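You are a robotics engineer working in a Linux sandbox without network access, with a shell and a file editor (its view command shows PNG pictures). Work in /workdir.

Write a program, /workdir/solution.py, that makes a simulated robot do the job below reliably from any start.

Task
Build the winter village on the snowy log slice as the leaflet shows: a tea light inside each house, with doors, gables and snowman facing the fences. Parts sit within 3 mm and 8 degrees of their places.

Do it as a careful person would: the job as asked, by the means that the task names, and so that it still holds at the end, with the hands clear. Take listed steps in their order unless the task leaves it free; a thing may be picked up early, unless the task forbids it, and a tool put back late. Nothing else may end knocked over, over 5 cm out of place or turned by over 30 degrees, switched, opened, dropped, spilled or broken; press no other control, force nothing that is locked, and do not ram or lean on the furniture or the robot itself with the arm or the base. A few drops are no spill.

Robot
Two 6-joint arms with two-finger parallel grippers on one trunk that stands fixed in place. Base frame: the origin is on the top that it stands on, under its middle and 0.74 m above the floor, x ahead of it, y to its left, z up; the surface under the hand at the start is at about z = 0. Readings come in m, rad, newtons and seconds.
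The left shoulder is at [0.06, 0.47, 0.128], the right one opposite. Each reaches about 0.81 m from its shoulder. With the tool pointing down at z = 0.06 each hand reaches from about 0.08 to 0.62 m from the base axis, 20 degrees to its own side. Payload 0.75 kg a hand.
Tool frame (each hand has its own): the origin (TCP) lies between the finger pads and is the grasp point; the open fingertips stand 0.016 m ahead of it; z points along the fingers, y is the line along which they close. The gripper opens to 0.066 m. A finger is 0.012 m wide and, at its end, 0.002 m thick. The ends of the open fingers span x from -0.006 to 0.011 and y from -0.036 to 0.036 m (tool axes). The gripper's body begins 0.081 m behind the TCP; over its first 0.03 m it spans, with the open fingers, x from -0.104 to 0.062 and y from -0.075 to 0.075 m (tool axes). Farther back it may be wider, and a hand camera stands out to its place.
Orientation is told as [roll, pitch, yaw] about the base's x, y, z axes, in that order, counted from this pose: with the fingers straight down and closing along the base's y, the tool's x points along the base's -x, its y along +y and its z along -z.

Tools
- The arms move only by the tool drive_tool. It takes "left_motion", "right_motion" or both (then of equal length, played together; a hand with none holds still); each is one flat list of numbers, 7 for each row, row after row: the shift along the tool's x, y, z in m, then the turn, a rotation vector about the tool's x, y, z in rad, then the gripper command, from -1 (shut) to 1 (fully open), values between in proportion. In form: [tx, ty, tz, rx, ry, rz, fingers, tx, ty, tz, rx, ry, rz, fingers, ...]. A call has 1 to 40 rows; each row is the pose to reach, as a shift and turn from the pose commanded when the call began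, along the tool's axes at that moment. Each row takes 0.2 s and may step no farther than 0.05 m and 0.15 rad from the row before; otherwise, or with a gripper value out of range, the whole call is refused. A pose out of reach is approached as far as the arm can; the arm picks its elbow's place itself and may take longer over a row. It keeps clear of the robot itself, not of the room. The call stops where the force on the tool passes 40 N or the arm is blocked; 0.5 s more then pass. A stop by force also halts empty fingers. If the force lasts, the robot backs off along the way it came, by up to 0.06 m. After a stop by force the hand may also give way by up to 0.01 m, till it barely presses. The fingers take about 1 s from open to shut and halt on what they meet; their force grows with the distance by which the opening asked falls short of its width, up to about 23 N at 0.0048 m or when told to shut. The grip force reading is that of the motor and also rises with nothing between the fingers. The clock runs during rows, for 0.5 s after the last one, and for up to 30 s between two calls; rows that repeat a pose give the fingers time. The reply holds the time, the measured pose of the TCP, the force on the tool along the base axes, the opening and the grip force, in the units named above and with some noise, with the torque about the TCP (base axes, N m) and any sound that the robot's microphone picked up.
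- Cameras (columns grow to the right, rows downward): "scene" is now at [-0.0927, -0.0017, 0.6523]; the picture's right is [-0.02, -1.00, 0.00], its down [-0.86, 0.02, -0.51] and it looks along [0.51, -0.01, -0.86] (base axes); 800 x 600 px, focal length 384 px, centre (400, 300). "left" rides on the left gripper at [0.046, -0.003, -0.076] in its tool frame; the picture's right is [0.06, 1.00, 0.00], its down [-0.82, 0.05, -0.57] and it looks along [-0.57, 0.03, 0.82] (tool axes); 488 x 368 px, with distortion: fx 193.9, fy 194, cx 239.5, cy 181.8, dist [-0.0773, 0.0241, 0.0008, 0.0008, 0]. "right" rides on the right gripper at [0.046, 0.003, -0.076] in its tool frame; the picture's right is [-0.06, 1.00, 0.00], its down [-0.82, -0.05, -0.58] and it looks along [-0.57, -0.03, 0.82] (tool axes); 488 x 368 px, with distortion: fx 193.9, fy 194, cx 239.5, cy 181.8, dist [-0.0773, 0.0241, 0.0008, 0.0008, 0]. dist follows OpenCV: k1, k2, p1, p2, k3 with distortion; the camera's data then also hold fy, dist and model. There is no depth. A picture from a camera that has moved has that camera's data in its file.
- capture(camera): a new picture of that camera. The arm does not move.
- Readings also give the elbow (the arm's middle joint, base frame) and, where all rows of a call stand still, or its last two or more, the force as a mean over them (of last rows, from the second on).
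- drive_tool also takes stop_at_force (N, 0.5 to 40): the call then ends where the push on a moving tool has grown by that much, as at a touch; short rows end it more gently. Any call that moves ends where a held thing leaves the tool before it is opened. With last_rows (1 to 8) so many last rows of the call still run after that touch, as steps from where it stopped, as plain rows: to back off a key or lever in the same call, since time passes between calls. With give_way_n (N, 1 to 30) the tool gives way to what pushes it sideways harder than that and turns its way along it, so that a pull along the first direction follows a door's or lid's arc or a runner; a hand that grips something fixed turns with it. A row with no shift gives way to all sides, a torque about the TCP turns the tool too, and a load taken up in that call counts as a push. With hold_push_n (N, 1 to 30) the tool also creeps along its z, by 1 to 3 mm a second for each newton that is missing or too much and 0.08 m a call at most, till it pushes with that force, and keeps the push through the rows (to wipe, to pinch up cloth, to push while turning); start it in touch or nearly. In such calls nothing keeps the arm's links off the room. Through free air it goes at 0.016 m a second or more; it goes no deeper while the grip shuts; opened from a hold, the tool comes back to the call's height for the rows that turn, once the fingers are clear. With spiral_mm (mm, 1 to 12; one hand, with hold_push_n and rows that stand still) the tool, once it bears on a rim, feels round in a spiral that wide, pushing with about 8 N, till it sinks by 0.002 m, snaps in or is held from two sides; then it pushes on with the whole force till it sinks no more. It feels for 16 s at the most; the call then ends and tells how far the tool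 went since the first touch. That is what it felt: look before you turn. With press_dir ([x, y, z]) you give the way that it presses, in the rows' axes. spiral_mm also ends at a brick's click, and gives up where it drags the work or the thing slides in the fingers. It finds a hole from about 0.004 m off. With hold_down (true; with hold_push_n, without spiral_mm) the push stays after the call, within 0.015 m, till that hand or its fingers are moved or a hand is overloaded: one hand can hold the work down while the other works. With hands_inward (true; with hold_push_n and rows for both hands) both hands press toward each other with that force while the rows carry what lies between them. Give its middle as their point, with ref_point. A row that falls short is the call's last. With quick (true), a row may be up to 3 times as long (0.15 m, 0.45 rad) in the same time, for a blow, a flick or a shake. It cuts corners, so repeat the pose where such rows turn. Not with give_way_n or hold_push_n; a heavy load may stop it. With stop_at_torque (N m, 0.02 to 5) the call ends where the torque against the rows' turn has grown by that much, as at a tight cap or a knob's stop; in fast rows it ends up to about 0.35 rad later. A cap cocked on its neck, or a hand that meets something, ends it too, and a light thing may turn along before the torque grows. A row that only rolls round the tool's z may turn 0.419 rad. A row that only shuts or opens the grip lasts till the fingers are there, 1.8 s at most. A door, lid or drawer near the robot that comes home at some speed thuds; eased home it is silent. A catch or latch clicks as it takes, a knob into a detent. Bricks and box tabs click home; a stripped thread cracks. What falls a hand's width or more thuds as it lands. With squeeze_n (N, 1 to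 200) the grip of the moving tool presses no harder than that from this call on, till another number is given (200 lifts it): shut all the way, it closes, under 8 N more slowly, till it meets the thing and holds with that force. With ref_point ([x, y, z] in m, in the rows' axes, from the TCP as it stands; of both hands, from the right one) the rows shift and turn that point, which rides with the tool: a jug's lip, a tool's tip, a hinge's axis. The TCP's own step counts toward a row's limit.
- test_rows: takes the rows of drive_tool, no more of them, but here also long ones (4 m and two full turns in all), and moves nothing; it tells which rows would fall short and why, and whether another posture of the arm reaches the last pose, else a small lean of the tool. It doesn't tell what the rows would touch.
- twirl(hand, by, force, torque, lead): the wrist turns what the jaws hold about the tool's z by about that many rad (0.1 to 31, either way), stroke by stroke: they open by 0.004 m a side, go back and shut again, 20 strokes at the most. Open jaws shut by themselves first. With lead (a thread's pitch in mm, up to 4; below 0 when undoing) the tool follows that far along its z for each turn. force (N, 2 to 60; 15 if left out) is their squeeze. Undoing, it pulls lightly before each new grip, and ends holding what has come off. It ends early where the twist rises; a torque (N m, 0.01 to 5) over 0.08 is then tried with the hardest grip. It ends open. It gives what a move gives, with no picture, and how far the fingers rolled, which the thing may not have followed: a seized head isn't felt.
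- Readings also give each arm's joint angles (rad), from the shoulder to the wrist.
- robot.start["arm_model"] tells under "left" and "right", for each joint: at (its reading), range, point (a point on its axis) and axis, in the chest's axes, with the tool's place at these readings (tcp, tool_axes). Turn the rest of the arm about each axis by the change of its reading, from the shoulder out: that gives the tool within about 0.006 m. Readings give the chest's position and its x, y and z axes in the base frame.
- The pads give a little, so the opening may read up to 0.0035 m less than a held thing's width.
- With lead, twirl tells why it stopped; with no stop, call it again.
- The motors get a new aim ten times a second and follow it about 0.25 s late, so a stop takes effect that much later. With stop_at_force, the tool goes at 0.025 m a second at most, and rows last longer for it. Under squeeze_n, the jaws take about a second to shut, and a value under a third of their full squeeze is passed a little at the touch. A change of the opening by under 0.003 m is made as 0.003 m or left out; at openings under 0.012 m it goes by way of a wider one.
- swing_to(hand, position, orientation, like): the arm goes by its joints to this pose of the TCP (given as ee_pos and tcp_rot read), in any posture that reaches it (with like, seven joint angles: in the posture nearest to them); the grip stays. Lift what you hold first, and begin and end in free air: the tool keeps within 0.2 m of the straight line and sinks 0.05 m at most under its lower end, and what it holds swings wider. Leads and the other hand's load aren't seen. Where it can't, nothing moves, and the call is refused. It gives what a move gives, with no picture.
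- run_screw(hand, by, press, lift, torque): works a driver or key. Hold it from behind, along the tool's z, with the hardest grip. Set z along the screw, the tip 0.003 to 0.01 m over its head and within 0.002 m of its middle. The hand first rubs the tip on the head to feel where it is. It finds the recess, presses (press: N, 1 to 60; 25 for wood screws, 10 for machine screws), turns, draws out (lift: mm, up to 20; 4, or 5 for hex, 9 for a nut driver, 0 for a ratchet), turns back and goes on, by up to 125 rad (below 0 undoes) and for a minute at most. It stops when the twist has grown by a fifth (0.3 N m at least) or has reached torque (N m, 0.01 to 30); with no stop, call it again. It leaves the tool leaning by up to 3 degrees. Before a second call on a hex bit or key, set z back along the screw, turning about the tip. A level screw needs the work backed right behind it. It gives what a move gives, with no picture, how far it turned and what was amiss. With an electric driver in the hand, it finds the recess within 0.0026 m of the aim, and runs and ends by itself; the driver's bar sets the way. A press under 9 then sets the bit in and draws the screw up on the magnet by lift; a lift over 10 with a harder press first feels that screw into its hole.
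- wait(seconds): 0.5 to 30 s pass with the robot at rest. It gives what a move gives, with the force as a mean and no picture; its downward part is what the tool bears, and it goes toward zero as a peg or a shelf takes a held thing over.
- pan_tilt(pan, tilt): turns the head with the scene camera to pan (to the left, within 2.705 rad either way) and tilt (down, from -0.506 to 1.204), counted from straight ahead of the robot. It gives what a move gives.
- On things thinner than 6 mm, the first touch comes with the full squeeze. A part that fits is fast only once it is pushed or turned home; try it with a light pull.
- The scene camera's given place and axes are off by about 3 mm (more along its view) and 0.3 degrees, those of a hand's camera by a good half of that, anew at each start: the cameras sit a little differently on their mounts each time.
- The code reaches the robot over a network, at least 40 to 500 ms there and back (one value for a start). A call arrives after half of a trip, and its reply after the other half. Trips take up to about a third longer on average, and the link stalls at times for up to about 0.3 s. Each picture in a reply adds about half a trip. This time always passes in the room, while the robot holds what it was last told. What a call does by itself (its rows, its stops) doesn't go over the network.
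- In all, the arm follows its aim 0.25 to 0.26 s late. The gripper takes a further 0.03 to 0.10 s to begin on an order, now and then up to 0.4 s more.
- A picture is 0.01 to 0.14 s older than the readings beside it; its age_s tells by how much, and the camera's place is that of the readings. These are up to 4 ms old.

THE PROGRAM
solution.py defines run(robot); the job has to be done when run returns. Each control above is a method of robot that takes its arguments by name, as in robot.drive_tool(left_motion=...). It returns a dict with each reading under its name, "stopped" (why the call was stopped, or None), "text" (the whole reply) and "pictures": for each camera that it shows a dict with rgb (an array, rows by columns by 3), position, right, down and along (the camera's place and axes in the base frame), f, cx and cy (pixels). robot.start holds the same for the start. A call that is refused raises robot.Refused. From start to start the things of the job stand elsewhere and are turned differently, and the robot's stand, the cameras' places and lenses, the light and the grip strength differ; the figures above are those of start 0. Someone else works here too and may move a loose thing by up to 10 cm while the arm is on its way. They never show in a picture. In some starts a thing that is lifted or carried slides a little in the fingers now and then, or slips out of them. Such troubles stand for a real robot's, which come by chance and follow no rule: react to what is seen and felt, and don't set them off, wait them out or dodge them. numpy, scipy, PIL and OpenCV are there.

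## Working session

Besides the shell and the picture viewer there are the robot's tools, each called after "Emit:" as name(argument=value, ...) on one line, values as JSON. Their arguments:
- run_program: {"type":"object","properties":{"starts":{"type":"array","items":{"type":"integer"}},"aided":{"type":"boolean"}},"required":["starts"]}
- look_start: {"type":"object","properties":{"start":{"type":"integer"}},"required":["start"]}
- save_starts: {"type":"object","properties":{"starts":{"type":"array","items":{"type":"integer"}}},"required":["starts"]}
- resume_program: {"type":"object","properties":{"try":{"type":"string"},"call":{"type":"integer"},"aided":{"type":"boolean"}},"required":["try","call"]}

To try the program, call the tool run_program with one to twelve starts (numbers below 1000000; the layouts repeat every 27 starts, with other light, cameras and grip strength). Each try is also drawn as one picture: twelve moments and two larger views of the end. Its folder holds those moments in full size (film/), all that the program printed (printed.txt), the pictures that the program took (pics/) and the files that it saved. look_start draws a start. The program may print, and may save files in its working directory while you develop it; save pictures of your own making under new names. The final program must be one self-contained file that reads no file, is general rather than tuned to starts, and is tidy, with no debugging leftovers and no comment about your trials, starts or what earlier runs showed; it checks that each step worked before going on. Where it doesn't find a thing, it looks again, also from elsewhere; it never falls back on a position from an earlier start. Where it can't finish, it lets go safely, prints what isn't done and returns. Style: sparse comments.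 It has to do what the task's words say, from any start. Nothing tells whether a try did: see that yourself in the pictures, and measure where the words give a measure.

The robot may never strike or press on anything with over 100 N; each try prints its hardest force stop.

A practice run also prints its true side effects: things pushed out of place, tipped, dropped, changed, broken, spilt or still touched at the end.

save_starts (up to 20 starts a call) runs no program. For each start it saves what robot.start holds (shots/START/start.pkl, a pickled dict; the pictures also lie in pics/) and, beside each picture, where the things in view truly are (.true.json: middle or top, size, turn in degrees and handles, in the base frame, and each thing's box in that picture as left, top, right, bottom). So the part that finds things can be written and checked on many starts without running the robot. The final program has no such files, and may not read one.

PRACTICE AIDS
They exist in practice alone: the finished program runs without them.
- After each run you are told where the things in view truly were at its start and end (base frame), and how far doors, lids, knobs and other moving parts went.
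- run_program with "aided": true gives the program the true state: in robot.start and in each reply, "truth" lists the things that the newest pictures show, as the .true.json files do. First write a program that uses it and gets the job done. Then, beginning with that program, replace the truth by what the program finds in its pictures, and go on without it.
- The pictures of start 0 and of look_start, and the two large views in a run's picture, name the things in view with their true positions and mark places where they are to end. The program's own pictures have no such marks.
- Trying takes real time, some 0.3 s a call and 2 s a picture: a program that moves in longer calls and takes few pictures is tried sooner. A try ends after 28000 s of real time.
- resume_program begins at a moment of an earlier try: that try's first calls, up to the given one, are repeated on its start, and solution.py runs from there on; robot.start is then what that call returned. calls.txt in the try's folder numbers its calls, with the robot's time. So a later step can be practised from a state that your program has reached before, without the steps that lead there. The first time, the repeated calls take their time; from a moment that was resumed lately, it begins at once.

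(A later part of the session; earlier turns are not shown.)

```bash
cd /workdir && cat src/c_vision.py
```

```text
# ---------------------------------------------------------------- pictures

class View:
    """A picture without its lens distortion, and the camera's pose."""

    def __init__(self, picture, T, blockers=()):
        self.T, self.f, self.mid = T, picture['f'], np.array([picture['cx'], picture['cy']])
        self.rgb = np.ascontiguousarray(picture['rgb'])
        self.size = np.array(self.rgb.shape[1::-1])
        if picture.get('dist') is not None:
            given, plain = (np.array([[self.f, 0, self.mid[0]], [0, fy, self.mid[1]], [0, 0, 1]])
                            for fy in (picture['fy'], self.f))
            maps = cv2.initUndistortRectifyMap(given, np.array(picture['dist']), None, plain, tuple(self.size), cv2.CV_32FC1)
            self.rgb = cv2.remap(self.rgb, *maps, cv2.INTER_CUBIC)
        self.grey = self.rgb.astype(np.float32)
        self.free = np.zeros(self.rgb.shape[:2], np.uint8)
        self.free[3:-3, 3:-3] = 1
        self.colours = None
        for quads in blockers:
            self.block(quads)

    def pixels(self, P):
        """Where points in the camera's frame lie in the picture."""
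        return P[..., :2] * (self.f / np.maximum(P[..., 2:], 3)) + self.mid

    def rays(self, uv):
        return np.c_[(uv - self.mid) / self.f, np.ones(len(uv))]

    def index(self, uv):
        ij = np.clip(uv + .5, 0, self.size - 1).astype(np.int32)
        return ij[..., 1] * self.size[0] + ij[..., 0]

    def shows(self, P):
        P = apply(inv(self.T), P)
        return (self.free.ravel()[self.index(self.pixels(P))] > 0) & (P[..., 2] > 10)

    def cover(self, quads, grow=0):
        mask = np.zeros_like(self.free)
        quads = apply(inv(self.T), quads)
        for q in np.clip(self.pixels(quads[quads[..., 2].max(1) > 3]), -2e4, 2e4):
            cv2.fillConvexPoly(mask, (q * 8).astype(np.int32), 1, shift=3)
        return cv2.dilate(mask, np.ones((2 * grow + 1,) * 2, np.uint8)) > 0

    def block(self, quads):
        self.free[self.cover(quads, 3)] = 0

    def classify(self, board_points, tint=None):
        """How well each pixel suits each material, with the board as the measure of light and colour cast."""
        seen = board_points[self.shows(board_points)]
        pixels = self.grey.reshape(-1, 3)
        samples = pixels[self.index(self.pixels(apply(inv(self.T), seen)))]
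        samples = samples[(samples[:, 2] > 1.04 * samples[:, 0]) & (samples[:, 1] < 215)] / BOARD_RGB
        if tint is None:
            tint = unit(np.median(samples, 0) if len(samples) > 12 else np.ones(3))
        samples = samples[norm(unit(samples) - tint) < .04]
        self.tint, gain = tint, tint * np.median(norm(samples if len(samples) > 8 else pixels[::50] / BOARD_RGB))
        r, g, b = np.log(cv2.GaussianBlur(self.grey, (0, 0), .6).reshape(-1, 3) / gain.astype(np.float32) + 20).T
        shade = np.where(pixels[:, 1] > 245, 5.7, (r + g + b) / 3), r - b, g - (r + b) / 2
        odds = []
        for row in PALETTE:
            light, warm, green = (feature - mean for feature, mean in zip(shade, row))
            far = (light / row[3]) ** 2 + ((warm - row[6] * light) / row[4]) ** 2
            far = 1 + (far + ((green - row[7] * light - row[8] * warm) / row[5]) ** 2) / 5
            odds.append(row[3:6].prod() ** -.6 / (far * far * far))
        self.colours = np.minimum(400 * np.array(odds) / np.max(odds, 0), 255).astype(np.uint8)
        self.known = self.colours[[BOARD, TABLE]].max(0)
        self.depth = np.where(self.free.ravel(), 5000, -5000).astype(np.int16)

    def suits(self, material, at):
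        return self.colours[material, at] * np.float32(1 / 255)

    def trace(self, mesh, T, at):
        """The depth and the face of a body at these pixels."""
        return cast(apply(inv(self.T) @ T, mesh.quads), self.rays(np.c_[at % self.size[0], at // self.size[0]]))

    def explain(self, mesh, T):
        """Marks the pixels that this body accounts for, and what it hides."""
        at = np.flatnonzero(self.cover(apply(T, mesh.quads), 1))
        for part in np.array_split(at, 1 + len(at) // 8000):
            self.depth[part] = np.minimum(self.depth[part], self.trace(mesh, T, part)[0])
        self.known[at] = np.maximum(self.known[at], self.colours[:, at][np.unique(mesh.material)].max(0))


def faces_before(view, bodies, rays):
    """The solid faces, in the camera's frame, of those bodies that may lie on the rays."""
    axis = unit(unit(rays).mean(0))
    cone = np.arccos(np.clip(unit(rays) @ axis, -1, 1)).max()
    faces = [np.zeros((0, 4, 3))]
    for mesh, T in bodies:
        T = inv(view.T) @ T
        centre = point(T, mesh.centre)
        if np.arccos(unit(centre) @ axis * .999999) < cone + np.arcsin(min(1, mesh.radius / norm(centre))) * 1.05:
            faces.append(apply(T, mesh.solid))
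    return np.concatenate(faces)


def outline_of(mesh, T, step):
    """Points (camera frame) on the edges that face the camera, their direction, span and the materials beside them."""
    ends, face, twin, sharp = mesh.edges
    eye = inv(T)[:3, 3]
    facing = (mesh.normal * unit(eye - mesh.quads[:, 0])).sum(1)
    rim = (facing[twin] <= 0) | (twin < 0)
    drawn = (facing[face] > np.where(twin < 0, .15, 0)) & (rim | sharp & (facing[face] > .08) & (facing[twin] > .08))
    face, twin, rim = face[drawn], twin[drawn], rim[drawn]
    a, b = np.moveaxis(apply(T, ends[drawn]), 1, 0)
    length = norm(unit(a) - unit(b)) / step
    count = np.ceil(length).astype(int)
    i = np.repeat(np.arange(len(a)), count)
    u = (np.arange(len(i)) - np.repeat(np.cumsum(count) - count, count) + .5) / count[i]
    outer = np.where(rim, mesh.beneath[face], mesh.material[twin])
    return a[i] + u[:, None] * (b - a)[i], (b - a)[i], mesh.trust * length[i] / count[i], mesh.material[face][i], outer[i]


class Contour:
    """The visible edges of bodies in a view, and the picture's edges that lie near each of their points."""

    def __init__(self, view, bodies, others, reach):
        camera = inv(view.T)
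        found = [outline_of(mesh, camera @ T, (3 if mesh.radius < 100 else 5) / view.f) for mesh, T in bodies]
        P, along, span, inner, outer = (np.concatenate(a) for a in zip(*found))
        keep = np.flatnonzero((view.free.ravel()[view.index(view.pixels(P))] > 0) & (P[:, 2] > 10))
        if len(keep):
            rays = P[keep] / P[keep, 2:]
            keep = keep[cast(faces_before(view, bodies + others, rays), rays)[0] > P[keep, 2] - 1.5]
        self.view, self.P, self.span = view, P[keep], span[keep]
        self.inner, self.outer = inner[keep], outer[keep]
        self.uv = view.pixels(self.P)
        tangent = unit(view.pixels(self.P + .01 * unit(along[keep])) - self.uv)
        self.normal = tangent @ [[0, 1], [-1, 0]]
        self.world = apply(view.T, self.P)
        if len(keep):
            self.scan(tangent, int(np.ceil(reach)))

    def scan(self, tangent, reach):
        view = self.view
        s = np.arange(-reach - 2, reach + 2.1, .5)
        lines = self.uv[:, None] + s[:, None] * self.normal[:, None]
        left, mid, right = (cv2.remap(view.grey, (lines + k * tangent[:, None]).astype(np.float32), None, cv2.INTER_CUBIC)
                            for k in (-1, 0, 1))
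        profile = (left + mid + right) / 3
        across = norm(profile[:, 2:] - profile[:, :-2])
        slant = norm(right - left)[:, 1:-1] / 2
        before, peak, after = across[:, 2:-4], across[:, 3:-3], across[:, 4:-2]
        at = view.index(lines)
        free = view.free.ravel()[at]
        is_peak = (peak >= before) & (peak > after) & (free[:, 2:-6] & free[:, 6:-2] > 0)
        self.offset = s[4:-4] + .25 * (before - after) / np.minimum(before - 2 * peak + after, -1e-6) * is_peak
        # Bright faces glare over their edges.
        near, far = profile[:, 2:-6, 1], profile[:, 6:-2, 1]
        self.offset += .3 * (far - near) / (far + near + 1) + .15 * np.sign(far - near) * (np.maximum(far, near) > 250)
        floor = 3 + .025 * norm(profile[:, 4:-4])
        self.strength = is_peak * peak ** 2 / (peak ** 2 + floor ** 2 + 4 * slant[:, 3:-3] ** 2)
        if view.colours is not None:
            inner, outer = (view.suits(m[:, None], at) for m in (self.inner, self.outer))
            a, b = np.s_[:, 1:-7], np.s_[:, 7:-1]
            fits = np.where((self.inner == self.outer)[:, None], .6 * np.minimum(inner[a], inner[b]),
                            np.maximum(inner[a] * (1 - .7 * inner[b]), (self.outer >= 0)[:, None] * outer[b] * (1 - .7 * outer[a])))
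            self.strength *= .2 + .8 * fits

    def errors(self, M, width):
        """After the motion M: the points, how far the matching edges lie from them, and how well they match."""
        world = apply(M, self.world)
        P = apply(inv(self.view.T), world)
        gap = self.offset - ((self.view.pixels(P) - self.uv) * self.normal).sum(1)[:, None]
        weight = self.strength ** 2 * np.exp(-.5 * (gap / width) ** 2)
        total = weight.sum(1)
        slope = np.c_[self.normal, -(self.normal * P[:, :2]).sum(1) / P[:, 2]] * (self.view.f / P[:, 2:])
        return world, slope @ self.view.T[:3, :3].T, (weight * gap).sum(1) / (total + 1e-9), total / (total + .06)


def refine(bodies, views, sigma, frame=None, others=(), widths=(5, 2.5, 1.3, .8), start=np.eye(4)):
    """Moves rigidly joined bodies onto the pictures' edges; sigma tells how far they may be off, in a frame.
    Returns the motion and what the pictures tell about it."""
    frame = shift(point(bodies[0][1], bodies[0][0].centre)) if frame is None else rigid(frame)
    M, seen = start, np.zeros((6, 6))
    for width in widths:
        contours = [Contour(v, [(mesh, M @ T) for mesh, T in bodies], list(others), 2.2 * width) for v in views]
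        base = inv(M)
        for _ in range(4):
            seen, pull = np.zeros((6, 6)), np.zeros(6)
            for c in contours:
                if len(c.P):
                    world, slope, gap, weight = c.errors(M @ base, width)
                    slope = slope @ frame[:3, :3]
                    J = np.c_[slope, np.cross(apply(inv(frame), world), slope)]
                    weight = weight * c.span / (.3 + width ** 2)
                    seen += J.T @ (J * weight[:, None])
                    pull += J.T @ (gap * weight)
            step = np.linalg.solve(seen + np.diag(sigma ** -2), pull - twist(inv(frame) @ M @ frame) / sigma ** 2)
            M = rigid(frame @ from_twist(step) @ inv(frame) @ M)
    return M, seen


def climb(score, sigma, rounds=6, count=300):
    """The best-scoring twist, found by sampling ever closer around the good ones."""
    mean, best = np.zeros(len(sigma)), np.zeros(len(sigma))
    for _ in range(rounds):
        tried = np.r_[[best], mean + RANDOM.standard_normal((count, len(sigma))) * sigma]
        good = tried[np.argsort(-score(tried))[:count // 8]]
        mean, best, sigma = good.mean(0), good[0], .25 * sigma + .75 * good.std(0)
    return best


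def align_camera(view, bodies, sigma):
    """Corrects the view's pose by fixed bodies: by colour, then by edges. Returns what the edges tell of it."""
    rays = view.rays(np.argwhere(view.free[::10, ::10])[:, ::-1] * 10.)
    depth, face = cast(np.concatenate([apply(inv(view.T) @ T, mesh.quads) for mesh, T in bodies]), rays)
    hit = np.isfinite(depth)
    P, material = rays[hit] * depth[hit, None], np.concatenate([mesh.material for mesh, _ in bodies])[face[hit]]
    material = np.where(material == SNOW, WHITE, material)
    weight = 1 / np.sqrt(np.bincount(material)[material] + 20)

    def score(v):
        at = view.index(view.pixels(apply(from_twist(v), P)))
        return np.where(view.free.ravel()[at], view.suits(material, at), .5) @ weight

    start = view.T @ from_twist(climb(score, sigma * [.3, .3, .3, 1, 1, 1])) @ inv(view.T)
    M, seen = refine(bodies, [view], sigma, view.T, widths=(6, 4, 2.5, 1.3, .8), start=start)
    view.T = inv(M) @ view.T
    return seen


# ---------------------------------------------------------------- finding things

def evidence(mesh, T, views, count=72):
    """For each pose, the area of the pictures that the body would newly account for."""
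    points, materials, areas = mesh.looks
    gain = np.zeros(len(T))
    for view in views:
        C = np.float32(inv(view.T) @ T)
        centre = point(C, mesh.centre)
        i = np.flatnonzero((abs(view.pixels(centre) - view.mid) < .6 * view.size).all(1) & (centre[:, 2] > 30))
        look = (-(centre[i, None] @ C[i, :3, :3])[:, 0] @ DIRECTIONS.T).argmax(1)
        P = apply(C[i], points[look, :count])
        at = view.index(view.pixels(P))
        seen = view.depth[at] > P[..., 2] - 12
        weight = areas[look] * np.minimum(1, view.f * 1.6 / centre[i, 2])
        material = materials[look, :count]
        suits, known = view.suits(material, at), view.known[at] * np.float32(1 / 255)
        gain[i] += weight * (seen * TELLING[material] * (suits * (1 - known) - .5 * known * (1 - suits))).mean(1)
    return gain


def occupied(views, spots):
    """Those of the spots where most views show something that is not yet accounted for."""
    odd, seen = np.zeros((2, len(spots)))
    for view in views:
        P = apply(inv(view.T), spots)
        at = view.index(view.pixels(P))
        shown = (view.depth[at] > P[:, 2]) & (P[:, 2] > 30)
        odd, seen = odd + shown * (view.known[at] < 128), seen + shown
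    return spots[odd > .5 * seen + .2]


def varied(T, mesh, count):
    """The first of these poses that differ from one another, only a few for one place."""
    centres, upright, open_, kept = point(T, mesh.centre), T[:, 2, 2] > .9999, np.ones(len(T), bool), []
    crowd = np.zeros(len(T))
    while len(kept) < count and open_.any():
        i = open_.argmax()
        near = norm(centres - centres[i]) < 24
        crowd += near
        open_ &= (crowd < 3 + count // 12) & ~(near & (T[:, :3, 2] @ T[i, :3, 2] > .75) & (upright == upright[i]))
        kept.append(i)
    return T[kept]


def search(mesh, views, spots, ground):
    """The best poses of a body, bred from random ways to rest on the spots."""
    count, feet = 5000, thinned(mesh.corners, 10)
    lean = RANDOM.choice([0, 0, 0, 0, 20, 33, 90, 90, 103, 135, 180], count) * DEG
    spin = RANDOM.integers(0, 4, count) * np.pi / 2 + (lean < 1) * RANDOM.uniform(0, 2, count)
    T = (shift(RANDOM.choice(spots, count) * [1, 1, -9]) @ turn(Z, RANDOM.uniform(0, 2 * np.pi, count)) @ turn(Y, lean)
         @ turn(Z, spin) @ shift(-mesh.centre))
    for keep, step, detail in ((48, 1, 18), (36, .9, 24), (24, .7, 36), (18, .6, 36), (12, .5, 48), (11, .4, 72),
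                               (9, .25, 72), (8, .15, 72), (8, 0, 72)):
        P = apply(T, feet)
        floor = np.minimum(ground.height(P), BOARD_HEIGHT + SLICE_HEIGHT)
        sunk = (floor - P[..., 2]).max(1)
        T[:, 2, 3] += sunk - np.clip(sunk, -5, np.where(floor.max(1) > BOARD_HEIGHT, 10, 2))
        order = np.argsort(-evidence(mesh, T, views, detail) * (1 + .04 * T[:, 2, 2] + .04 * (T[:, 2, 2] > .9999)))
        T = varied(T[order], mesh, keep)
        if step:
            T = np.tile(T, (max(20, 360 // keep), 1, 1))
            change = RANDOM.standard_normal((len(T), 6)) * spread(6, 6, 4, 14, 14, 30) * step
            change *= RANDOM.random(change.shape) < [.7, .7, .5, .4, .4, .6]
            change[:keep] = 0
            centre = shift(point(T, mesh.centre))
            T = centre @ from_twist(change) @ inv(centre) @ T
    return T


def agreement(bodies, views, others=()):
    """The length of the bodies' edges that the views confirm, and the length that should show."""
    found = due = 1e-6
    for view in views:
        contour = Contour(view, bodies, list(others), 2)
        if len(contour.P):
            found, due = found + contour.span @ contour.errors(np.eye(4), .7)[3], due + contour.span.sum()
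    return np.array([found, due])


def likeness(mesh, T, views):
    """How well the pictures' colours suit the body, in log units."""
    total = 0
    for view in views:
        at = np.flatnonzero(view.cover(apply(T, mesh.solid), 1))
        depth, face = view.trace(mesh, T, at)
        seen = depth < view.depth[at] + 6
        suits = view.suits(mesh.material[face[seen]], at[seen])
        total += np.log(.1 + suits).sum() + .8 * seen.sum()
    return total


def fitted(mesh, T, views, others, ground):
    """The pose that the edges give, upright where that suits nearly as well, and the share of edges confirmed."""
    views = [v for v in views if v.shows(point(T, mesh.centre)[None])[0]]
    T = refine([(mesh, T)], views, spread(4, 4, 4, 8, 8, 10), others=others, widths=(3, 2, 1.3, .8))[0] @ T
    share = np.divide(*agreement([(mesh, T)], views, others))
    centre = point(T, mesh.centre)
    floor = ground.height(centre)
    floor = BOARD_HEIGHT if floor == RACK_HEIGHT else floor
    if abs(T[2, 2]) > .96 and abs(centre[2] - mesh.centre[2] - floor) < 9:
        up = shift([*centre[:2], floor]) @ turn(Z, np.arctan2(T[1, 0], T[0, 0])) @ shift(mesh.centre * [-1, -1, 0])
        up = refine([(mesh, up)], views, spread(3, 3, .05, .02, .02, 8), others=others, widths=(2, 1.3, .8))[0] @ up
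        up_share = np.divide(*agreement([(mesh, up)], views, others)) + .08
        if up_share > share:
            return up, up_share
    return T, share


def table_spots(ground, *heights):
    spots = level(np.mgrid[70:650:5, -580:580:5].reshape(2, -1).T, 0)
    spots[:, 2] = ground.height(spots)
    return np.concatenate([spots[spots[:, 2] < 50] + height * Z for height in heights])


def find(kinds, views, others, ground):
    """Poses for as many of these kinds of part as show, the clearest first."""
    spots = table_spots(ground, 8, 22, 55)
    left, others, best, found, tried = list(kinds), list(others), {}, [], 0
    while left:
        kind = max(left, key=lambda k: best[k][0] if k in best else np.inf)
        mesh = MESHES[kind]
        if kind in best and best[kind][0] <= 25:
            if len(found) == tried:
                break
            best, tried = {}, len(found)
        elif kind in best and evidence(mesh, best[kind][2][None], views)[0] > .85 * best[kind][1]:
            T = best.pop(kind)[2]
            kind = max((k for k in left if k.split()[-1] == kind.split()[-1] == 'roof' or k == kind),
                       key=lambda k: likeness(MESHES[k], T, views))
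            left.remove(kind)
            found.append((kind, T))
            others.append((MESHES[kind], T))
            for view in views:
                view.explain(MESHES[kind], T)
            continue
        spots = occupied(views, spots)
        best[kind] = 0, 0, None
        for T in search(mesh, views, spots, ground) if len(spots) else ():
            if .36 * evidence(mesh, T[None], views)[0] > best[kind][0]:
                T, share = fitted(mesh, T, views, others, ground)
                gain = evidence(mesh, T[None], views)[0]
                best[kind] = max(best[kind], (gain * np.clip(share - .28, 0, .4), gain, T), key=lambda b: b[0])
    return found
```

```bash
cd /workdir && cat src/d_arm.py src/e_space.py
```

```text
# ---------------------------------------------------------------- arms

UPPER_ARM, ELBOW_BEND, FOREARM, WRIST = np.hypot(300, 59.55), np.arctan2(59.55, 300), 300, 199.7
LOWEST = np.array([-3.054, -1.815, .035, -3.054, .25, -3.054]) + .06
HIGHEST = np.array([3.054, 1.2217, 3.107, 3.054, 2.199, 3.054]) - .06
POINTING_DOWN = np.diag([-1., 1, -1])
JITTER = np.array([1.4, 1.8, 3.5, 2.2, 3.2, 2.5]) / 1000
SHAKE = np.sin(np.arange(1, 12)[:, None] * np.pi / [3, 3, 3, 3, 3, 2] + [0, 0, 0, 0, 1.57, 0]) * [3, 0, 0, 8, 12, 11] / 1000
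SHOULDER, WRIST_PITCH = np.eye(6)[[1, 4]]
CALIBRATION_SPREAD = np.r_[np.array([1.2, .8, .8, 3, 1.5, 4]) * DEG, spread(2, 2, 2, .2, .2, .2), 5, 5, 2]


class Setback(Exception):
    """A step did not go as planned; the job looks again and goes on from what it finds."""


def wrap(a):
    return (a + np.pi) % (2 * np.pi) - np.pi


def forward(shoulder, q):
    q = np.moveaxis(q, -1, 0)
    waist = shift(shoulder) @ turn(Z, q[0])
    elbow = waist @ turn(Y, q[1] + ELBOW_BEND) @ shift(UPPER_ARM * Z) @ turn(Y, q[2] - ELBOW_BEND)
    return elbow @ shift(FOREARM * Z) @ turn(Z, q[3]) @ turn(Y, q[4]) @ turn(Z, q[5]) @ shift(WRIST * Z)


def inverse(shoulder, T):
    """Joint angles, elbow up; NaN beyond reach."""
    x, y, z = np.moveaxis(point(T, -WRIST * Z) - shoulder, -1, 0)
    c = (x * x + y * y + z * z - UPPER_ARM ** 2 - FOREARM ** 2) / (2 * UPPER_ARM * FOREARM)
    bend = np.arccos(np.clip(c, -1, 1))
    waist = np.arctan2(y, x)
    lean = np.arctan2(np.hypot(x, y), z) - np.arctan2(FOREARM * np.sin(bend), UPPER_ARM + FOREARM * np.cos(bend))
    M = inv(turn(Z, waist) @ turn(Y, lean + bend)) @ T
    q = np.stack([waist, lean - ELBOW_BEND, bend + ELBOW_BEND, np.arctan2(M[..., 1, 2], M[..., 0, 2]), tilt_of(M),
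                  np.arctan2(M[..., 2, 1], -M[..., 2, 0])], -1)
    return np.where((abs(c) < .96)[..., None], q, np.nan)


def sag(q):
    """How far gravity moves each joint from its aim."""
    return np.array([0, .02 * np.sin(q[1] + ELBOW_BEND) + .007 * np.sin(q[1] + q[2] + q[4]), 0, 0, 0, 0])


def friction(q):
    """How far each joint's aim has to lead it before it moves."""
    load = np.sin(q[1] + ELBOW_BEND) + .7 * np.sin(q[1] + q[2]) + .3 * np.sin(q[1] + q[2] + q[4])
    return np.array([2.3, 8 + 8.5 * max(load, 0), 5.5, 3, 4.5, 3]) / 1000


def camera_pose(picture):
    u, _, v = np.linalg.svd(np.array([picture['right'], picture['down'], picture['along']]).T)
    return pose(u @ v, np.array(picture['position']) * 1000)


class Arm:
    def __init__(self, robot, name):
        self.robot, self.name, self.side = robot, name, 1 if name == 'left' else -1
        self.shoulder = np.array([60, 470 * self.side, 128.1])
        self.errors, self.sightings = np.zeros(len(CALIBRATION_SPREAD)), []
        self.opening, self.held, self.tint, self.awkward = OPEN, None, None, []
        self.read(robot.start)
        self.mount = inv(forward(self.shoulder, self.q)) @ camera_pose(robot.start['pictures'][name])
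        self.aim = self.q - sag(self.q)

    def read(self, reply):
        R = Rotation.from_euler('xyz', reply[self.name + '_tcp_rot']).as_matrix() @ POINTING_DOWN
        exact = inverse(self.shoulder, pose(R, np.array(reply[self.name + '_ee_pos']) * 1000))
        q = np.delete(reply[self.name + '_joint angles'], 2) * [-self.side, 1, 1, -self.side, 1, -self.side]
        self.q = exact if abs(exact - q).max() < .005 else q
        self.width, self.push = reply[self.name + '_grip_width'] * 1000, reply[self.name + '_wrist_force'][2]

    def tool(self, q=None, errors=None):
        """Where the tool truly is at these joint readings."""
        errors = self.errors if errors is None else errors
        return forward(self.shoulder + errors[12:15], (self.q if q is None else q) + errors[:6])

    def camera(self, q=None, errors=None):
        errors = self.errors if errors is None else errors
        return self.tool(q, errors) @ self.mount @ from_twist(errors[6:12])

    def joints(self, T):
        q = wrap(inverse(self.shoulder + self.errors[12:15], T) - self.errors[:6])
        return np.where(((q > LOWEST) & (q < HIGHEST)).all(-1, keepdims=True), q, np.nan)

    def calibrate(self, T, seen):
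        """Adds a sighting of the camera's true pose and fits the errors of the joints and the mount anew."""
        doubt = np.linalg.inv(seen / 4 + np.diag(spread(99, 99, 99, 30, 30, 30) ** -2)) + np.diag(spread(.7, .7, .7, .2, .2, .2) ** 2)
        self.sightings.append((self.q, inv(T), np.linalg.inv(np.linalg.cholesky(doubt))))
        q, back, weight = (np.array(a) for a in zip(*self.sightings))

        def misfit(errors):
            off = back @ self.camera(q, errors)
            off = np.c_[off[:, :3, 3], Rotation.from_matrix(off[:, :3, :3]).as_rotvec()]
            return np.r_[(weight @ off[..., None]).ravel(), errors / CALIBRATION_SPREAD]

        fit = least_squares(misfit, self.errors, loss='soft_l1', f_scale=1.5, x_scale=CALIBRATION_SPREAD)
        self.errors = fit.x
        note('cal', self.name, fit.x[:6] / DEG, fit.x[6:9], fit.x[12:], 'res', fit.fun[-21:-15])

    def slack(self):
        """How far each joint's aim pulls ahead of it."""
        return self.aim + sag(self.q) - self.q

    def send(self, aims, touching=False, **options):
        """Plays joint aims as rows of the tool. In free air, what the joints then read corrects the reckoned aim."""
        before, trail = self.q, np.r_[[self.aim], aims]
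        for first in range(0, len(aims), 40):
            part = aims[first:first + 40]
            steps = inv(forward(self.shoulder, self.aim)) @ forward(self.shoulder, part)
            rows = np.c_[steps[:, :3, 3] / 1000, Rotation.from_matrix(steps[:, :3, :3]).as_rotvec(),
                         np.full(len(part), 2 * self.opening / OPEN - 1)]
            try:
                reply = self.robot.drive_tool(**{self.name + '_motion': rows.ravel().tolist()}, **options)
            except self.robot.Refused as refusal:
                raise Setback(str(refusal)) from None
            self.read(reply)
            self.aim = part[-1]
            if reply['stopped'] or 'out of reach' in reply['text']:
                self.aim = self.q
                raise Setback(reply['stopped'] or 'a pose is out of reach')
        if not touching:
            limit, way = friction(self.q), np.sign(trail[-1] - trail[-3:][0])
            miss = np.where(way * (self.q - before) > .002, way * limit, np.clip(self.slack(), -limit, limit)) - self.slack()
            chance = JITTER * (2 if abs(self.q - before).max() < .2 else .5)
            self.aim = self.aim + miss - .6 * np.clip(miss, -chance, chance)

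    def follow(self, way, step=40, rest=1, **options):
        """Moves through joint readings, leading each joint by its friction."""
        if not np.isfinite(way).all():
            raise Setback('a pose is out of reach')
        aims, before, lead = [self.aim], self.q, np.clip(self.slack(), -friction(self.q), friction(self.q))
        for q in way:
            turned = np.where(abs(q - before) > .0006, np.sign(q - before) * friction(q), lead)
            if abs(turned - lead).max() > .015:
                aims.append(before + .8 * turned - sag(before))
            before, lead = q, turned
            for count in range(1, 200):
                stretch = np.linspace(aims[-1], q + lead - sag(q), count + 1)
                T = forward(self.shoulder, stretch)
                hops = inv(T[:-1]) @ T[1:]
                if norm(hops[:, :3, 3]).max() < step and Rotation.from_matrix(hops[:, :3, :3]).magnitude().max() < .14:
                    break
            aims += list(stretch[1:])
        self.send(np.array(aims[1:] + aims[-1:] * rest), **options)

    def glide(self, T, step=12, **options):
        """Moves the tool straight to a pose."""
        start = self.tool()
        change = twist(inv(start) @ T)
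        way = self.joints(start @ from_twist(np.linspace(0, 1, 2 + int(norm(change[:3]) / 30))[1:, None] * change))
        if not abs(way - self.q).max() < 1:
            raise Setback('a pose is out of reach')
        self.follow(way, step, **options)

    def jacobian(self, at):
        T = self.tool(self.q + np.r_[np.zeros((1, 6)), 1e-5 * np.eye(6)])
        return offset(T[0], T[1:], at).T / 1e-5

    def settle(self, goal, at, tolerance, tries=5, hovering=False):
        """Brings a point of the tool to where the goal has it, with those joints that spoil least by their jitter.
        When hovering, the shoulder is left to close the gap later. Returns the error that is left."""
        for tried in range(tries + 1):
            J, error = self.jacobian(at) / tolerance[:, None], offset(self.tool(), goal, at) / tolerance
            options = []
            for used in itertools.product((False, True), repeat=6):
                used, change = np.array(used), np.zeros(6)
                free = used | (np.arange(6) == 1) & hovering
                change[free] = np.linalg.lstsq(J[:, free], error, rcond=None)[0]
                left = error - J @ change
                options.append((left @ left + ((J * JITTER * used) ** 2).sum() + .05 * used.sum(), change * used, left))
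            left, change = options[0][2], min(options, key=lambda o: o[0])[1]
            note('settle', left * tolerance / spread(1, 1, 1, 1, 1, 1), change * 1000, self.slack() * 1000)
            if max(norm(left[:2]), abs(left[2:]).max()) < 1 or not change.any() or tried == tries:
                return left * tolerance
            self.follow([self.q + change], 12, rest=0)

    def lower(self, foot, height, depth, force, shakes=()):
        """Lowers a point of the tool to a height and on till it bears with this force, shaking it where it bears early.
        The shoulder alone closes the gap; farther down the wrist keeps the way straight."""
        J = self.jacobian(foot)[:3]
        drop, sink = SHOULDER / -J[2, 1], np.linalg.lstsq(J * (SHOULDER + WRIST_PITCH), -Z, rcond=None)[0]
        reached = height - point(self.tool(), foot)[2]
        rim = self.aim - self.slack() + friction(self.q) * SHOULDER - reached * drop
        lead = np.sign(sink) * friction(self.q) * WRIST_PITCH
        step = np.clip(force * (J[2, 1] / 500) ** 2, 1.5, 4)
        asked, stuck, shakes = max(reached, 0) + .5, False, list(shakes)
        for _ in range(18):
            asked += 0 if stuck else step
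            aim = rim + (asked * sink + lead if reached > 2.5 else asked * drop)
            rows = aim + shakes.pop(0) * SHAKE if stuck else np.linspace(self.aim, aim, 2 + int(max(asked - reached, 0) / 5))[1:]
            self.send(np.r_[rows, [aim]], touching=True)
            before, reached = reached, height - point(self.tool(), foot)[2]
            stuck = self.push > force * (1 if reached - before < step / 2 else 1.6) or asked - reached > 3 + 2 * step
            note('lower', len(rows), asked, reached, self.push, stuck, point(self.tool(), foot)[:2])
            if reached > depth + 1.5 or stuck and (reached > max(depth - 2, 4.5) or not shakes):
                break
        self.send((self.aim - self.slack())[None], touching=True)

    def grip(self, opening, **options):
        self.opening = min(opening, OPEN)
        self.send(self.aim[None], touching=True, **options)

    def looking(self, target, distance, heading, pitch):
        """The tool's pose from which the camera sees the target just beyond the fingertips."""
        T = turn(Z, heading) @ turn(Y, -pitch) @ pose(POINTING_DOWN)
        return shift(target) @ T @ shift(-self.mount[:3, 3] - np.multiply.outer(distance, unit(Z - .25 * X)))


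# ---------------------------------------------------------------- free space

class Relief:
    """The height of whatever stands at each place, also widened by several margins."""
    CELL, CORNER, SHAPE, MARGINS = 1.5, np.array([-90, -720]), (560, 960), (0, 1.5, 3, 4.5, 7.5, 12)

    def __init__(self, heights):
        self.heights = heights

    @classmethod
    def of_room(cls, board, village):
        cells = level(np.indices(cls.SHAPE).reshape(2, -1).T * cls.CELL + cls.CORNER, 0)
        x, y, _ = apply(inv(board), cells).T

        def within(xs, ys):
            return (x > xs[0]) & (x < xs[1]) & (y > ys[0]) & (y < ys[1])

        base = np.hypot(cells[:, 0] - 60, abs(cells[:, 1]) - 470)
        layers = [within(BOARD_X, BOARD_Y) * BOARD_HEIGHT, *[within(*r) * RACK_HEIGHT for r in RACKS],
                  (norm((apply(inv(village), cells)[:, :2] - [2, 0]) / SLICE_SIZE) < 1) * (BOARD_HEIGHT + SLICE_HEIGHT),
                  (abs(y) < 217) * np.clip((x - 170) * 2.25, 0, 285), ((x > 340) | (y > 640) | (norm(cells) < 55)) * 900,
                  np.interp(base, (58, 60, 109, 110), (220, 95, 95, 0))]
        return cls(np.max(layers, 0).reshape(cls.SHAPE).astype(np.float32))

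    def index(self, P):
        ij = np.clip((P[..., :2] - self.CORNER) / self.CELL + .5, 0, np.subtract(self.SHAPE, 1)).astype(np.int32)
        return ij[..., 0] * self.SHAPE[1] + ij[..., 1]

    def height(self, P):
        return self.heights.ravel()[self.index(P)]

    def including(self, bodies):
        heights = self.heights.copy()
        for mesh, T in bodies:
            P = apply(T, mesh.skin)
            np.maximum.at(heights.ravel(), self.index(P), P[:, 2])
        return Relief(cv2.morphologyEx(heights, cv2.MORPH_CLOSE, np.ones((3, 3))))

    def shrunk(self):
        return Relief(cv2.erode(self.heights, np.ones((2, 2))) - 2.5)

    @cached_property
    def widened(self):
        sizes = [2 * round(m / self.CELL) + 1 for m in self.MARGINS]
        return [cv2.dilate(self.heights, cv2.getStructuringElement(cv2.MORPH_ELLIPSE, (k, k))).ravel() for k in sizes]

    def clearance(self, P, above):
        """For each set of points the widest margin by which all stay clear, or -1."""
        at, z = self.index(P), P[..., 2] - above
        return np.max([np.where((z > h[at]).all(-1), m, -1) for m, h in zip(self.MARGINS, self.widened)], 0)

    def room(self, arm, q, opening, above=1.5):
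        """How clear the hand stays in each posture; -1 where it touches anything or the arm itself."""
        room = np.full(len(q), -1.)
        ok = np.flatnonzero(np.isfinite(q[:, 0]))
        if len(ok):
            q = q[ok]
            T = arm.tool(q)
            hand, wrist = apply(T, HAND_POINTS), point(T, -WRIST * Z)
            elbow = arm.shoulder + point(turn(Z, q[:, 0]) @ turn(Y, q[:, 1] + ELBOW_BEND), UPPER_ARM * Z)
            front = hand[:, HAND_POINTS[:, 2] > -150]
            apart = np.minimum(distance_to(front, arm.shoulder[None], elbow) - 20, distance_to(front, elbow, wrist)) > 30
            forearm = np.linspace(elbow, wrist, 8, axis=1)
            clear = np.minimum(self.clearance(apply(T, both(FINGER_POINTS, np.broadcast_to(opening, len(room))[ok])), above), self.clearance(hand, above + 6) - 3)
            room[ok] = np.where(apart & (self.clearance(forearm, 55) > 10), np.maximum(clear, -1), -1)
        return room

    def passable(self, arm, q, need=7):
        """Whether the hand and what it holds stay that clear in each posture."""
        ok = self.room(arm, q, max(arm.width, arm.opening), 1 + need) >= need
        if arm.held is not None and need > 5 and ok.any():
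            ok[ok] = self.clearance(apply(arm.tool(q[ok]) @ arm.held.in_hand, arm.held.mesh.corners), 10) >= need
        return ok


def distance_to(P, a, b):
    """The least distance of each set of points from its segment."""
    P, d = P - a[:, None], (b - a)[:, None]
    return norm(P - d * np.clip((P * d).sum(-1) / (d * d).sum(-1), 0, 1)[..., None]).min(1)


def raised(arm, q, height):
    T = arm.tool(q)
    up = arm.joints(shift(height * Z) @ T)
    if abs(up - q).max() < .9:
        return up
    return q - SHOULDER * height / max(norm(T[:2, 3] - arm.shoulder[:2]), 300)


def route(arm, goal, relief):
    """Postures that lead to the goal as low as is safe for the hand and its load."""
    def clear(a, b, need):
        return relief.passable(arm, np.linspace(a, b, 3 + int(abs(b - a) @ [50, 50, 40, 20, 20, 8])), need).all()

    if not np.isfinite(goal).all():
        raise Setback('a pose is out of reach')
    heights = (0, 20, 45, 75, 110, 150)
    pairs = sorted(itertools.product(heights, repeat=2), key=sum)
    for via in ([], [arm.joints(shift([330, 230 * arm.side, 230]) @ pose(POINTING_DOWN))]):
        for up, down in pairs:
            way = [raised(arm, arm.q, up)] + via + [raised(arm, goal, down)]
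            if all(clear(a, b, 7) for a, b in zip(way, way[1:])) and (not down or clear(way[-1], goal, 0)):
                return way[not up:] + [goal] * bool(down)
    raise Setback('no free way for the hand')
```

```bash
cd /workdir && cat src/f_grasp.py src/g_scene.py
```

```text
# ---------------------------------------------------------------- grasps

# Into how many equal positions a full turn divides, the squeeze in N, and the tool's best lean in degrees.
HANDLING = {'light': (24, 12, 0), 'house': (1, 14, 0), 'roof': (2, 14, 0), 'tower': (4, 14, 0), 'spire': (4, 14, 0),
            'fir': (24, 6, 25), 'lamp': (24, 12, 0), 'snowman': (1, 12, 0), 'fence': (2, 14, 0)}

# Height of the pads, width, first heading and step between headings of the jaws, greatest lean, and a cost.
GRIPS = {
    'light': [(19.5, 35, 0, 15, 45, 0), (10, 35, 0, 15, 120, 3)], 'house': [(34, 48, 0, 90, 45, 0), (25, 48, 0, 90, 180, 1)],
    'roof': [(15, 51, 90, 180, 180, 0), (10, 58.6, 0, 180, 180, 6)], 'tower': [(66, 26, 0, 90, 60, 0), (45, 26, 0, 90, 180, 1)],
    'spire': [(8.5, 29, 0, 90, 120, 0)], 'green fir': [(28, 34, 0, 15, 120, 0)], 'teal fir': [(27, 28, 0, 15, 120, 0)],
    'lamp': [(63, 15, 0, 15, 120, 0)], 'snowman': [(23.5, 25.4, 0, 15, 120, 0), (46, 18.6, 0, 15, 45, 1.5)],
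    'fence': [(24, 4, 90, 180, 180, 0), (20, 56, 0, 180, 120, 6)],
}

# How far from upright a part rests on its side, where that is not a right angle.
LYING = {'fir': 104, 'snowman': 97, 'spire': 107}
APPROACH = 45


class Part:
    def __init__(self, kind, T):
        self.kind, self.family, self.mesh, self.T = kind, kind.split()[-1], MESHES[kind], T
        self.symmetry, self.squeeze, self.lean = HANDLING[self.family]
        self.views, self.oriented = [], self.symmetry > 1
        self.in_hand = self.as_taken = None

    @property
    def body(self):
        return self.mesh, self.T

    @property
    def centre(self):
        return point(self.T, self.mesh.centre)

    @property
    def upright(self):
        return self.T[2, 2] > .9995

    def grasps(self):
        """The tool's poses in the part's frame, the widths held and their costs."""
        found = [(turn(Z, heading * DEG) @ shift(height * Z) @ turn(Y, -lean * DEG) @ pose(POINTING_DOWN) @ shift(-PAD),
                  width, cost + ((lean - self.lean) / 22) ** 2 / (1 + abs(lean - self.lean) / 50))
                 for height, width, first, step, limit, cost in GRIPS.get(self.kind) or GRIPS[self.family]
                 for heading in range(first, 360, step) for lean in np.arange(-limit, limit + 1, 7.5)]
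        grasps, widths, costs = (np.array(a) for a in zip(*found))
        if self.family == 'snowman' and self.upright:
            costs += 1.5 * (1 + grasps[:, 0, 0])  # The hand's camera should see the nose.
        return grasps, widths, costs


def backed(T, distance):
    """The tool's pose drawn back as steeply as its fingers allow."""
    across = T[..., :3, 1]
    return shift(distance * unit(Z - across * across[..., 2:])) @ T


def posture_cost(arm, T):
    """How awkward each of the tool's poses is, with the way to it, and the joints for it."""
    cost, q = np.full(len(T), np.inf), np.full((len(T), 6), np.nan)
    ok = np.flatnonzero((T[:, 2, 2] < -.45) & (abs(T[:, 2, 1]) < .65))
    if len(ok):
        q[ok], back = arm.joints(T[ok]), arm.joints(backed(T[ok], APPROACH))
        near = np.minimum(q[ok] - LOWEST, HIGHEST - q[ok]).min(1)
        bent = np.minimum(q[ok, 2], back[:, 2]) - ELBOW_BEND
        cost[ok] = (3 * (1 + T[ok, 2, 2]) + 2 * T[ok, 2, 1] ** 2 + 4 * np.exp(-near / .08) + 12 * np.exp(-(bent - .28) / .1)
                    + 3 * np.exp(-(q[ok, 4] - .25) / .2) + .05 * q[ok, 5] ** 2)
        cost[ok] += sum(2.5 * np.exp(-(norm(q[ok] - failed) / .4) ** 2) for failed in arm.awkward)
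        cost[ok[~(abs(back - q[ok]).max(1) < .7)]] = np.inf
    return cost, q


def openings(arm, q, widths, relief, spares):
    """A cost for how tight each posture is, and the best opening for it."""
    costs = []
    for spare in spares:
        spare = np.minimum(spare, OPEN - widths)
        room = relief.room(arm, q, widths + spare, 1)
        costs.append((np.where(room < 0, np.inf, 5 / (1 + abs(room)) + 12 / spare), widths + spare))
    costs = np.array(costs)
    return costs[costs[:, 0].argmin(0), :, np.arange(len(q))].T


class Plan:
    """The cheapest way for one of the arms to take a part, or to keep its hold, and bring it to one of the targets."""

    def __init__(self, arms, part, targets, extra, relief, limit=40):
        self.cost, self.part, self.arm, self.final = limit, part, None, False
        if part.in_hand is not None:
            arm = next(arm for arm in arms if arm.held is part)
            width = np.array([min(arm.width + 1, OPEN - 2)])
            self.deliver(arm, inv(part.in_hand)[None], width, width, np.zeros(1), targets, extra, relief.shrunk())
            return
        grasps, widths, own = part.grasps()
        for arm in arms:
            cost, q = posture_cost(arm, part.T @ grasps)
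            ok = np.flatnonzero(cost + own < self.cost)
            tight, opening = openings(arm, q[ok], widths[ok], relief, (8, 12, 22))
            cost = (cost + own)[ok] + tight
            ok, cost, opening = (a[cost < self.cost] for a in (ok, cost, opening))
            self.deliver(arm, grasps[ok], widths[ok], opening, cost, targets, extra, relief)

    def deliver(self, arm, grasps, widths, opening, cost, targets, extra, relief):
        there, q = posture_cost(arm, (targets[:, None] @ grasps).reshape(-1, 4, 4))
        total = (there.reshape(len(targets), len(grasps)) + cost + extra[:, None]).ravel()
        order = np.argsort(total)[:4000]
        for batch in np.array_split(order, 1 + len(order) // 150):
            if not len(batch) or total[batch[0]] + 1.2 >= self.cost:
                break
            tight, release = openings(arm, q[batch], widths[batch % len(grasps)], relief, (6, 9, 14))
            i = (total[batch] + tight).argmin()
            if total[batch[i]] + tight[i] < self.cost:
                target, n = divmod(batch[i], len(grasps))
                self.cost, self.arm, self.target = total[batch[i]] + tight[i], arm, targets[target]
                self.grasp, self.width, self.opening, self.release = grasps[n], widths[n], opening[n], release[i]


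def free_spots(relief, clutter, radius, count):
    """Level, empty places, well apart and within easy reach, and a cost for each."""
    heights = relief.heights
    steps = cv2.morphologyEx(heights, cv2.MORPH_GRADIENT, np.ones((3, 3))) > 1
    space = cv2.distanceTransform(np.uint8(~steps & (heights <= BOARD_HEIGHT)), cv2.DIST_L2, 5).ravel() * relief.CELL
    taken = cv2.distanceTransform(np.uint8(heights <= RACK_HEIGHT), cv2.DIST_L2, 5).ravel() * relief.CELL
    spots = level(np.mgrid[100:560:10, -480:481:10].reshape(2, -1).T, 0)
    spots[:, 2], at = relief.height(spots), relief.index(spots)
    reach = np.hypot(spots[:, 0] - 60, abs(spots[:, 1]) - 470)
    cost = np.where(space[at] > radius + 6, ((reach - 340) / 110) ** 2 + 6 * np.exp(-(taken[at] - radius) / 25), np.inf)
    cost += .1 * cKDTree(clutter[:, :2]).query_ball_point(spots[:, :2], radius + 25, return_length=True)
    kept, open_ = [], cost < np.inf
    while len(kept) < count and open_.any():
        kept.append(np.where(open_, cost, np.inf).argmin())
        open_ &= norm(spots - spots[kept[-1]]) > 85
    return spots[kept], cost[kept]


def resting_poses(part, relief, clutter):
    """Where and how a part can be set down to be taken anew, and the cost that is then still to come."""
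    attitudes = [(np.eye(4), 6)] * (part.family not in ('lamp', 'fence'))
    if part.T[2, 2] < .5 or not attitudes:
        lean = LYING.get(part.family, 90) * DEG
        attitudes += [(turn(Y, lean) @ turn(Z, k * np.pi / 2), 20) for k in range(0, 4, 2 if part.family == 'fence' else 1)]
    poses, costs = [], []
    for attitude, later in attitudes:
        corners = apply(attitude, part.mesh.corners)
        middle = point(attitude, part.mesh.centre) * [1, 1, 0] + corners[:, 2].min() * Z
        spots, cost = free_spots(relief, clutter, norm((corners - middle)[:, :2]).max(), 8 if later < 10 else 4)
        poses.append(shift(spots)[:, None] @ turn(Z, np.arange(18) * 20 * DEG) @ shift(-middle) @ attitude)
        costs.append(np.repeat(cost + later, 18))
    return np.concatenate(poses).reshape(-1, 4, 4), np.concatenate(costs)


# ---------------------------------------------------------------- what is known of the table

BOARD_POSE = shift([330, 0, 0])
BOARD_POINTS = level(np.mgrid[-160:145:10, -390:395:10].reshape(2, -1).T, BOARD_HEIGHT)
BOARD_POINTS = apply(BOARD_POSE, BOARD_POINTS[norm(BOARD_POINTS[:, :2] / (SLICE_SIZE + 20)) > 1])
FURNITURE = [(mesh, BOARD_POSE) for mesh in (BOARD_MESH, LEAFLET, TABLE_MESH)]
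CLOSE = (4, 2.5, 1.3, .8)

# The leaflet's steps: the part, its recess, the step that it stands on, and the heights of the rim and of its seat.
STEPS = (
    *[('tea light', colour, None, -6, -10) for colour in ('red', 'white', 'blue')],
    *[(colour + ' house', colour, None, 0, -6) for colour in ('red', 'white', 'blue')],
    *[(colour + ' roof', colour, 3 + i, 46, 39.8) for i, colour in enumerate(('red', 'white', 'blue'))],
    ('tower', 'tower', None, 0, -10), ('spire', 'tower', 9, 90.5, 83),
    ('green fir', 'back', None, 0, -10), ('green fir', 'left', None, 0, -10), ('teal fir', 'right', None, 0, -10),
    ('lamp', 'lamp', None, 0, -10), ('snowman', 'snowman', None, 0, -10),
    ('fence', 'left slot', None, 0, -10), ('fence', 'right slot', None, 0, -10),
)


def levelled(T):
    return shift([*T[:2, 3], BOARD_HEIGHT + SLICE_HEIGHT]) @ turn(Z, yaw_of(T))


class Scene:
    """The poses of the slice and of the parts, and which steps are built."""

    def __init__(self):
        self.village = BOARD_POSE @ shift([-2, 0, BOARD_HEIGHT + SLICE_HEIGHT])
        self.ground = Relief.of_room(BOARD_POSE, self.village)
        self.parts, self.built, self.clutter = [], {}, np.zeros((0, 3))

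    def slice(self):
        return [(HOLES, self.village), (SLICE, self.village)]

    def loose(self):
        return [p for p in self.parts if p not in self.built.values()]

    def bodies(self, *without):
        return [p.body for p in self.parts if p not in without] + [(SLICE, self.village), FURNITURE[0]]

    def relief(self, without=None):
        return self.ground.including([p.body for p in self.parts if p is not without and p.in_hand is None])

    def seat(self, index):
        """The pose in which a step's part is to end, and how far below the rim that is."""
        _, recess, under, rim, seat = STEPS[index]
        base = self.village @ shift([*RECESSES[recess][0], 0]) if under is None else self.built[under].T
        return base @ shift(seat * Z), rim - seat

    def seats(self, index, part):
        return self.seat(index)[0] @ turn(Z, np.arange(part.symmetry) * 2 * np.pi / part.symmetry)

    def forget(self, part):
        self.parts.remove(part)
        self.built = {i: p for i, p in self.built.items() if p is not part}
        self.built = {i: p for i, p in self.built.items() if STEPS[i][2] is None or STEPS[i][2] in self.built}

    def move_village(self, T):
        for part in self.built.values():
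            part.T = rigid(T @ inv(self.village) @ part.T)
        self.village = rigid(T)

    def fit_village(self, views, sigma, widths=CLOSE):
        """Fits the slice and what is built on it to the views. Returns the share of edges that they confirm."""
        def joined():
            return self.slice() + [p.body for p in self.built.values()]

        self.move_village(levelled(self.village))
        others = [p.body for p in self.loose()]
        self.move_village(refine(joined(), views, sigma, self.village, others, widths)[0] @ self.village)
        return np.divide(*agreement(joined(), views, others))

    def find_village(self, views):
        """Looks for the slice where it was, and else all around."""
        before, sigma = levelled(self.village), spread(4, 4, .05, .02, .02, 3)
        tried = [(self.fit_village(views, sigma), self.village)]
        if tried[0][0] < .5:
            best = climb(lambda v: evidence(SLICE, before @ from_twist(v), views), spread(60, 60, 0, 0, 0, 20), 8)
            for change in RANDOM.standard_normal((12, 6)) * spread(3, 3, 0, 0, 0, 5):
                self.move_village(before @ from_twist(best + change))
                tried.append((self.fit_village(views, 2 * sigma, (7, *CLOSE)), self.village))
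        share, T = max(tried, key=lambda t: t[0])
        note('find village', share, T)
        self.move_village(T if share > .35 else before)
        if share <= .35:
            raise Setback('the log slice is not to be seen')
        self.ground = Relief.of_room(BOARD_POSE, self.village)

    def refit(self, part, views, sigma, widths=CLOSE):
        """A part's pose as the views have it near the known one, the share of edges confirmed, and their length."""
        others = self.bodies(part)
        T = refine([part.body], views, sigma, None, others, widths)[0] @ part.T
        if part.family == 'snowman' and part.oriented:
            T = refine([(part.mesh, T)], views, spread(.2, .2, .1, .1, .1, 8), T, others, CLOSE[1:])[0] @ T
        found, due = agreement([(part.mesh, T)], views, others)
        return T, found / due, due

    def seated(self, index, part, views):
        """Whether the views show the part in this step's seat. Its pose is corrected either way."""
        free, share, _ = self.refit(part, views, spread(1, 1, 3, 2.5, 2.5, 3))
        seat = part.T = max(self.seats(index, part), key=lambda T: np.trace(inv(T) @ free))
        snug, snug_share, _ = self.refit(part, views, spread(.3, .3, .2, .3, .3, 1), CLOSE[1:])
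        part.T = free if share > snug_share + .08 else snug
        off = offset(seat, part.T, part.mesh.centre)
        note('SEATED', part.kind, offset(seat, free, part.mesh.centre) / spread(1, 1, 1, 1, 1, 1), share, offset(seat, snug, part.mesh.centre) / spread(1, 1, 1, 1, 1, 1), snug_share, views[-1], [part.body], self.bodies(part))
        return max(share, snug_share) > .28 and norm(off[:3]) < 2.7 and norm(off[3:5 + (part.symmetry < 24)]) < 4.5 * DEG

    def update(self, views):
        """Keeps the parts that the views still show in their places, and searches for the others."""
        self.find_village(views)
        for part in [p for p in self.parts if p.in_hand is None]:
            T, share, due = self.refit(part, views, spread(1, 1, .3, .3, .3, 2), (2, 1.3, .8))
            note('keep', part.kind, share, due)
            if due > 20 and share < .25:
                self.forget(part)
            elif part in self.loose():
                part.T = T
        for index, part in list(self.built.items()):
            uppermost = not any(STEPS[i][1] == STEPS[index][1] for i in self.built if i > index)
            if uppermost and not self.seated(index, part, views):
                del self.built[index]
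        for view in views:
            for body in self.slice()[:1] + self.bodies():
                view.explain(*body)
            table, leaflet = (view.cover(apply(BOARD_POSE, mesh.quads)) for mesh in (TABLE_MESH, LEAFLET))
            view.known[(~table | leaflet | view.cover(ARM_BASES.quads)).ravel()] = 255
        missing = Counter(step[0] for step in STEPS) - Counter(p.kind for p in self.parts)
        for kind, T in find(missing.elements(), views, self.bodies(), self.ground):
            self.parts.append(Part(kind, T))
            note('found', kind, T)
        self.clutter = occupied(views, table_spots(self.ground, 6))
        note('clutter', len(self.clutter))
        for part in self.parts:
            part.views = [v for v in views if v.shows(part.centre[None])[0]]
```

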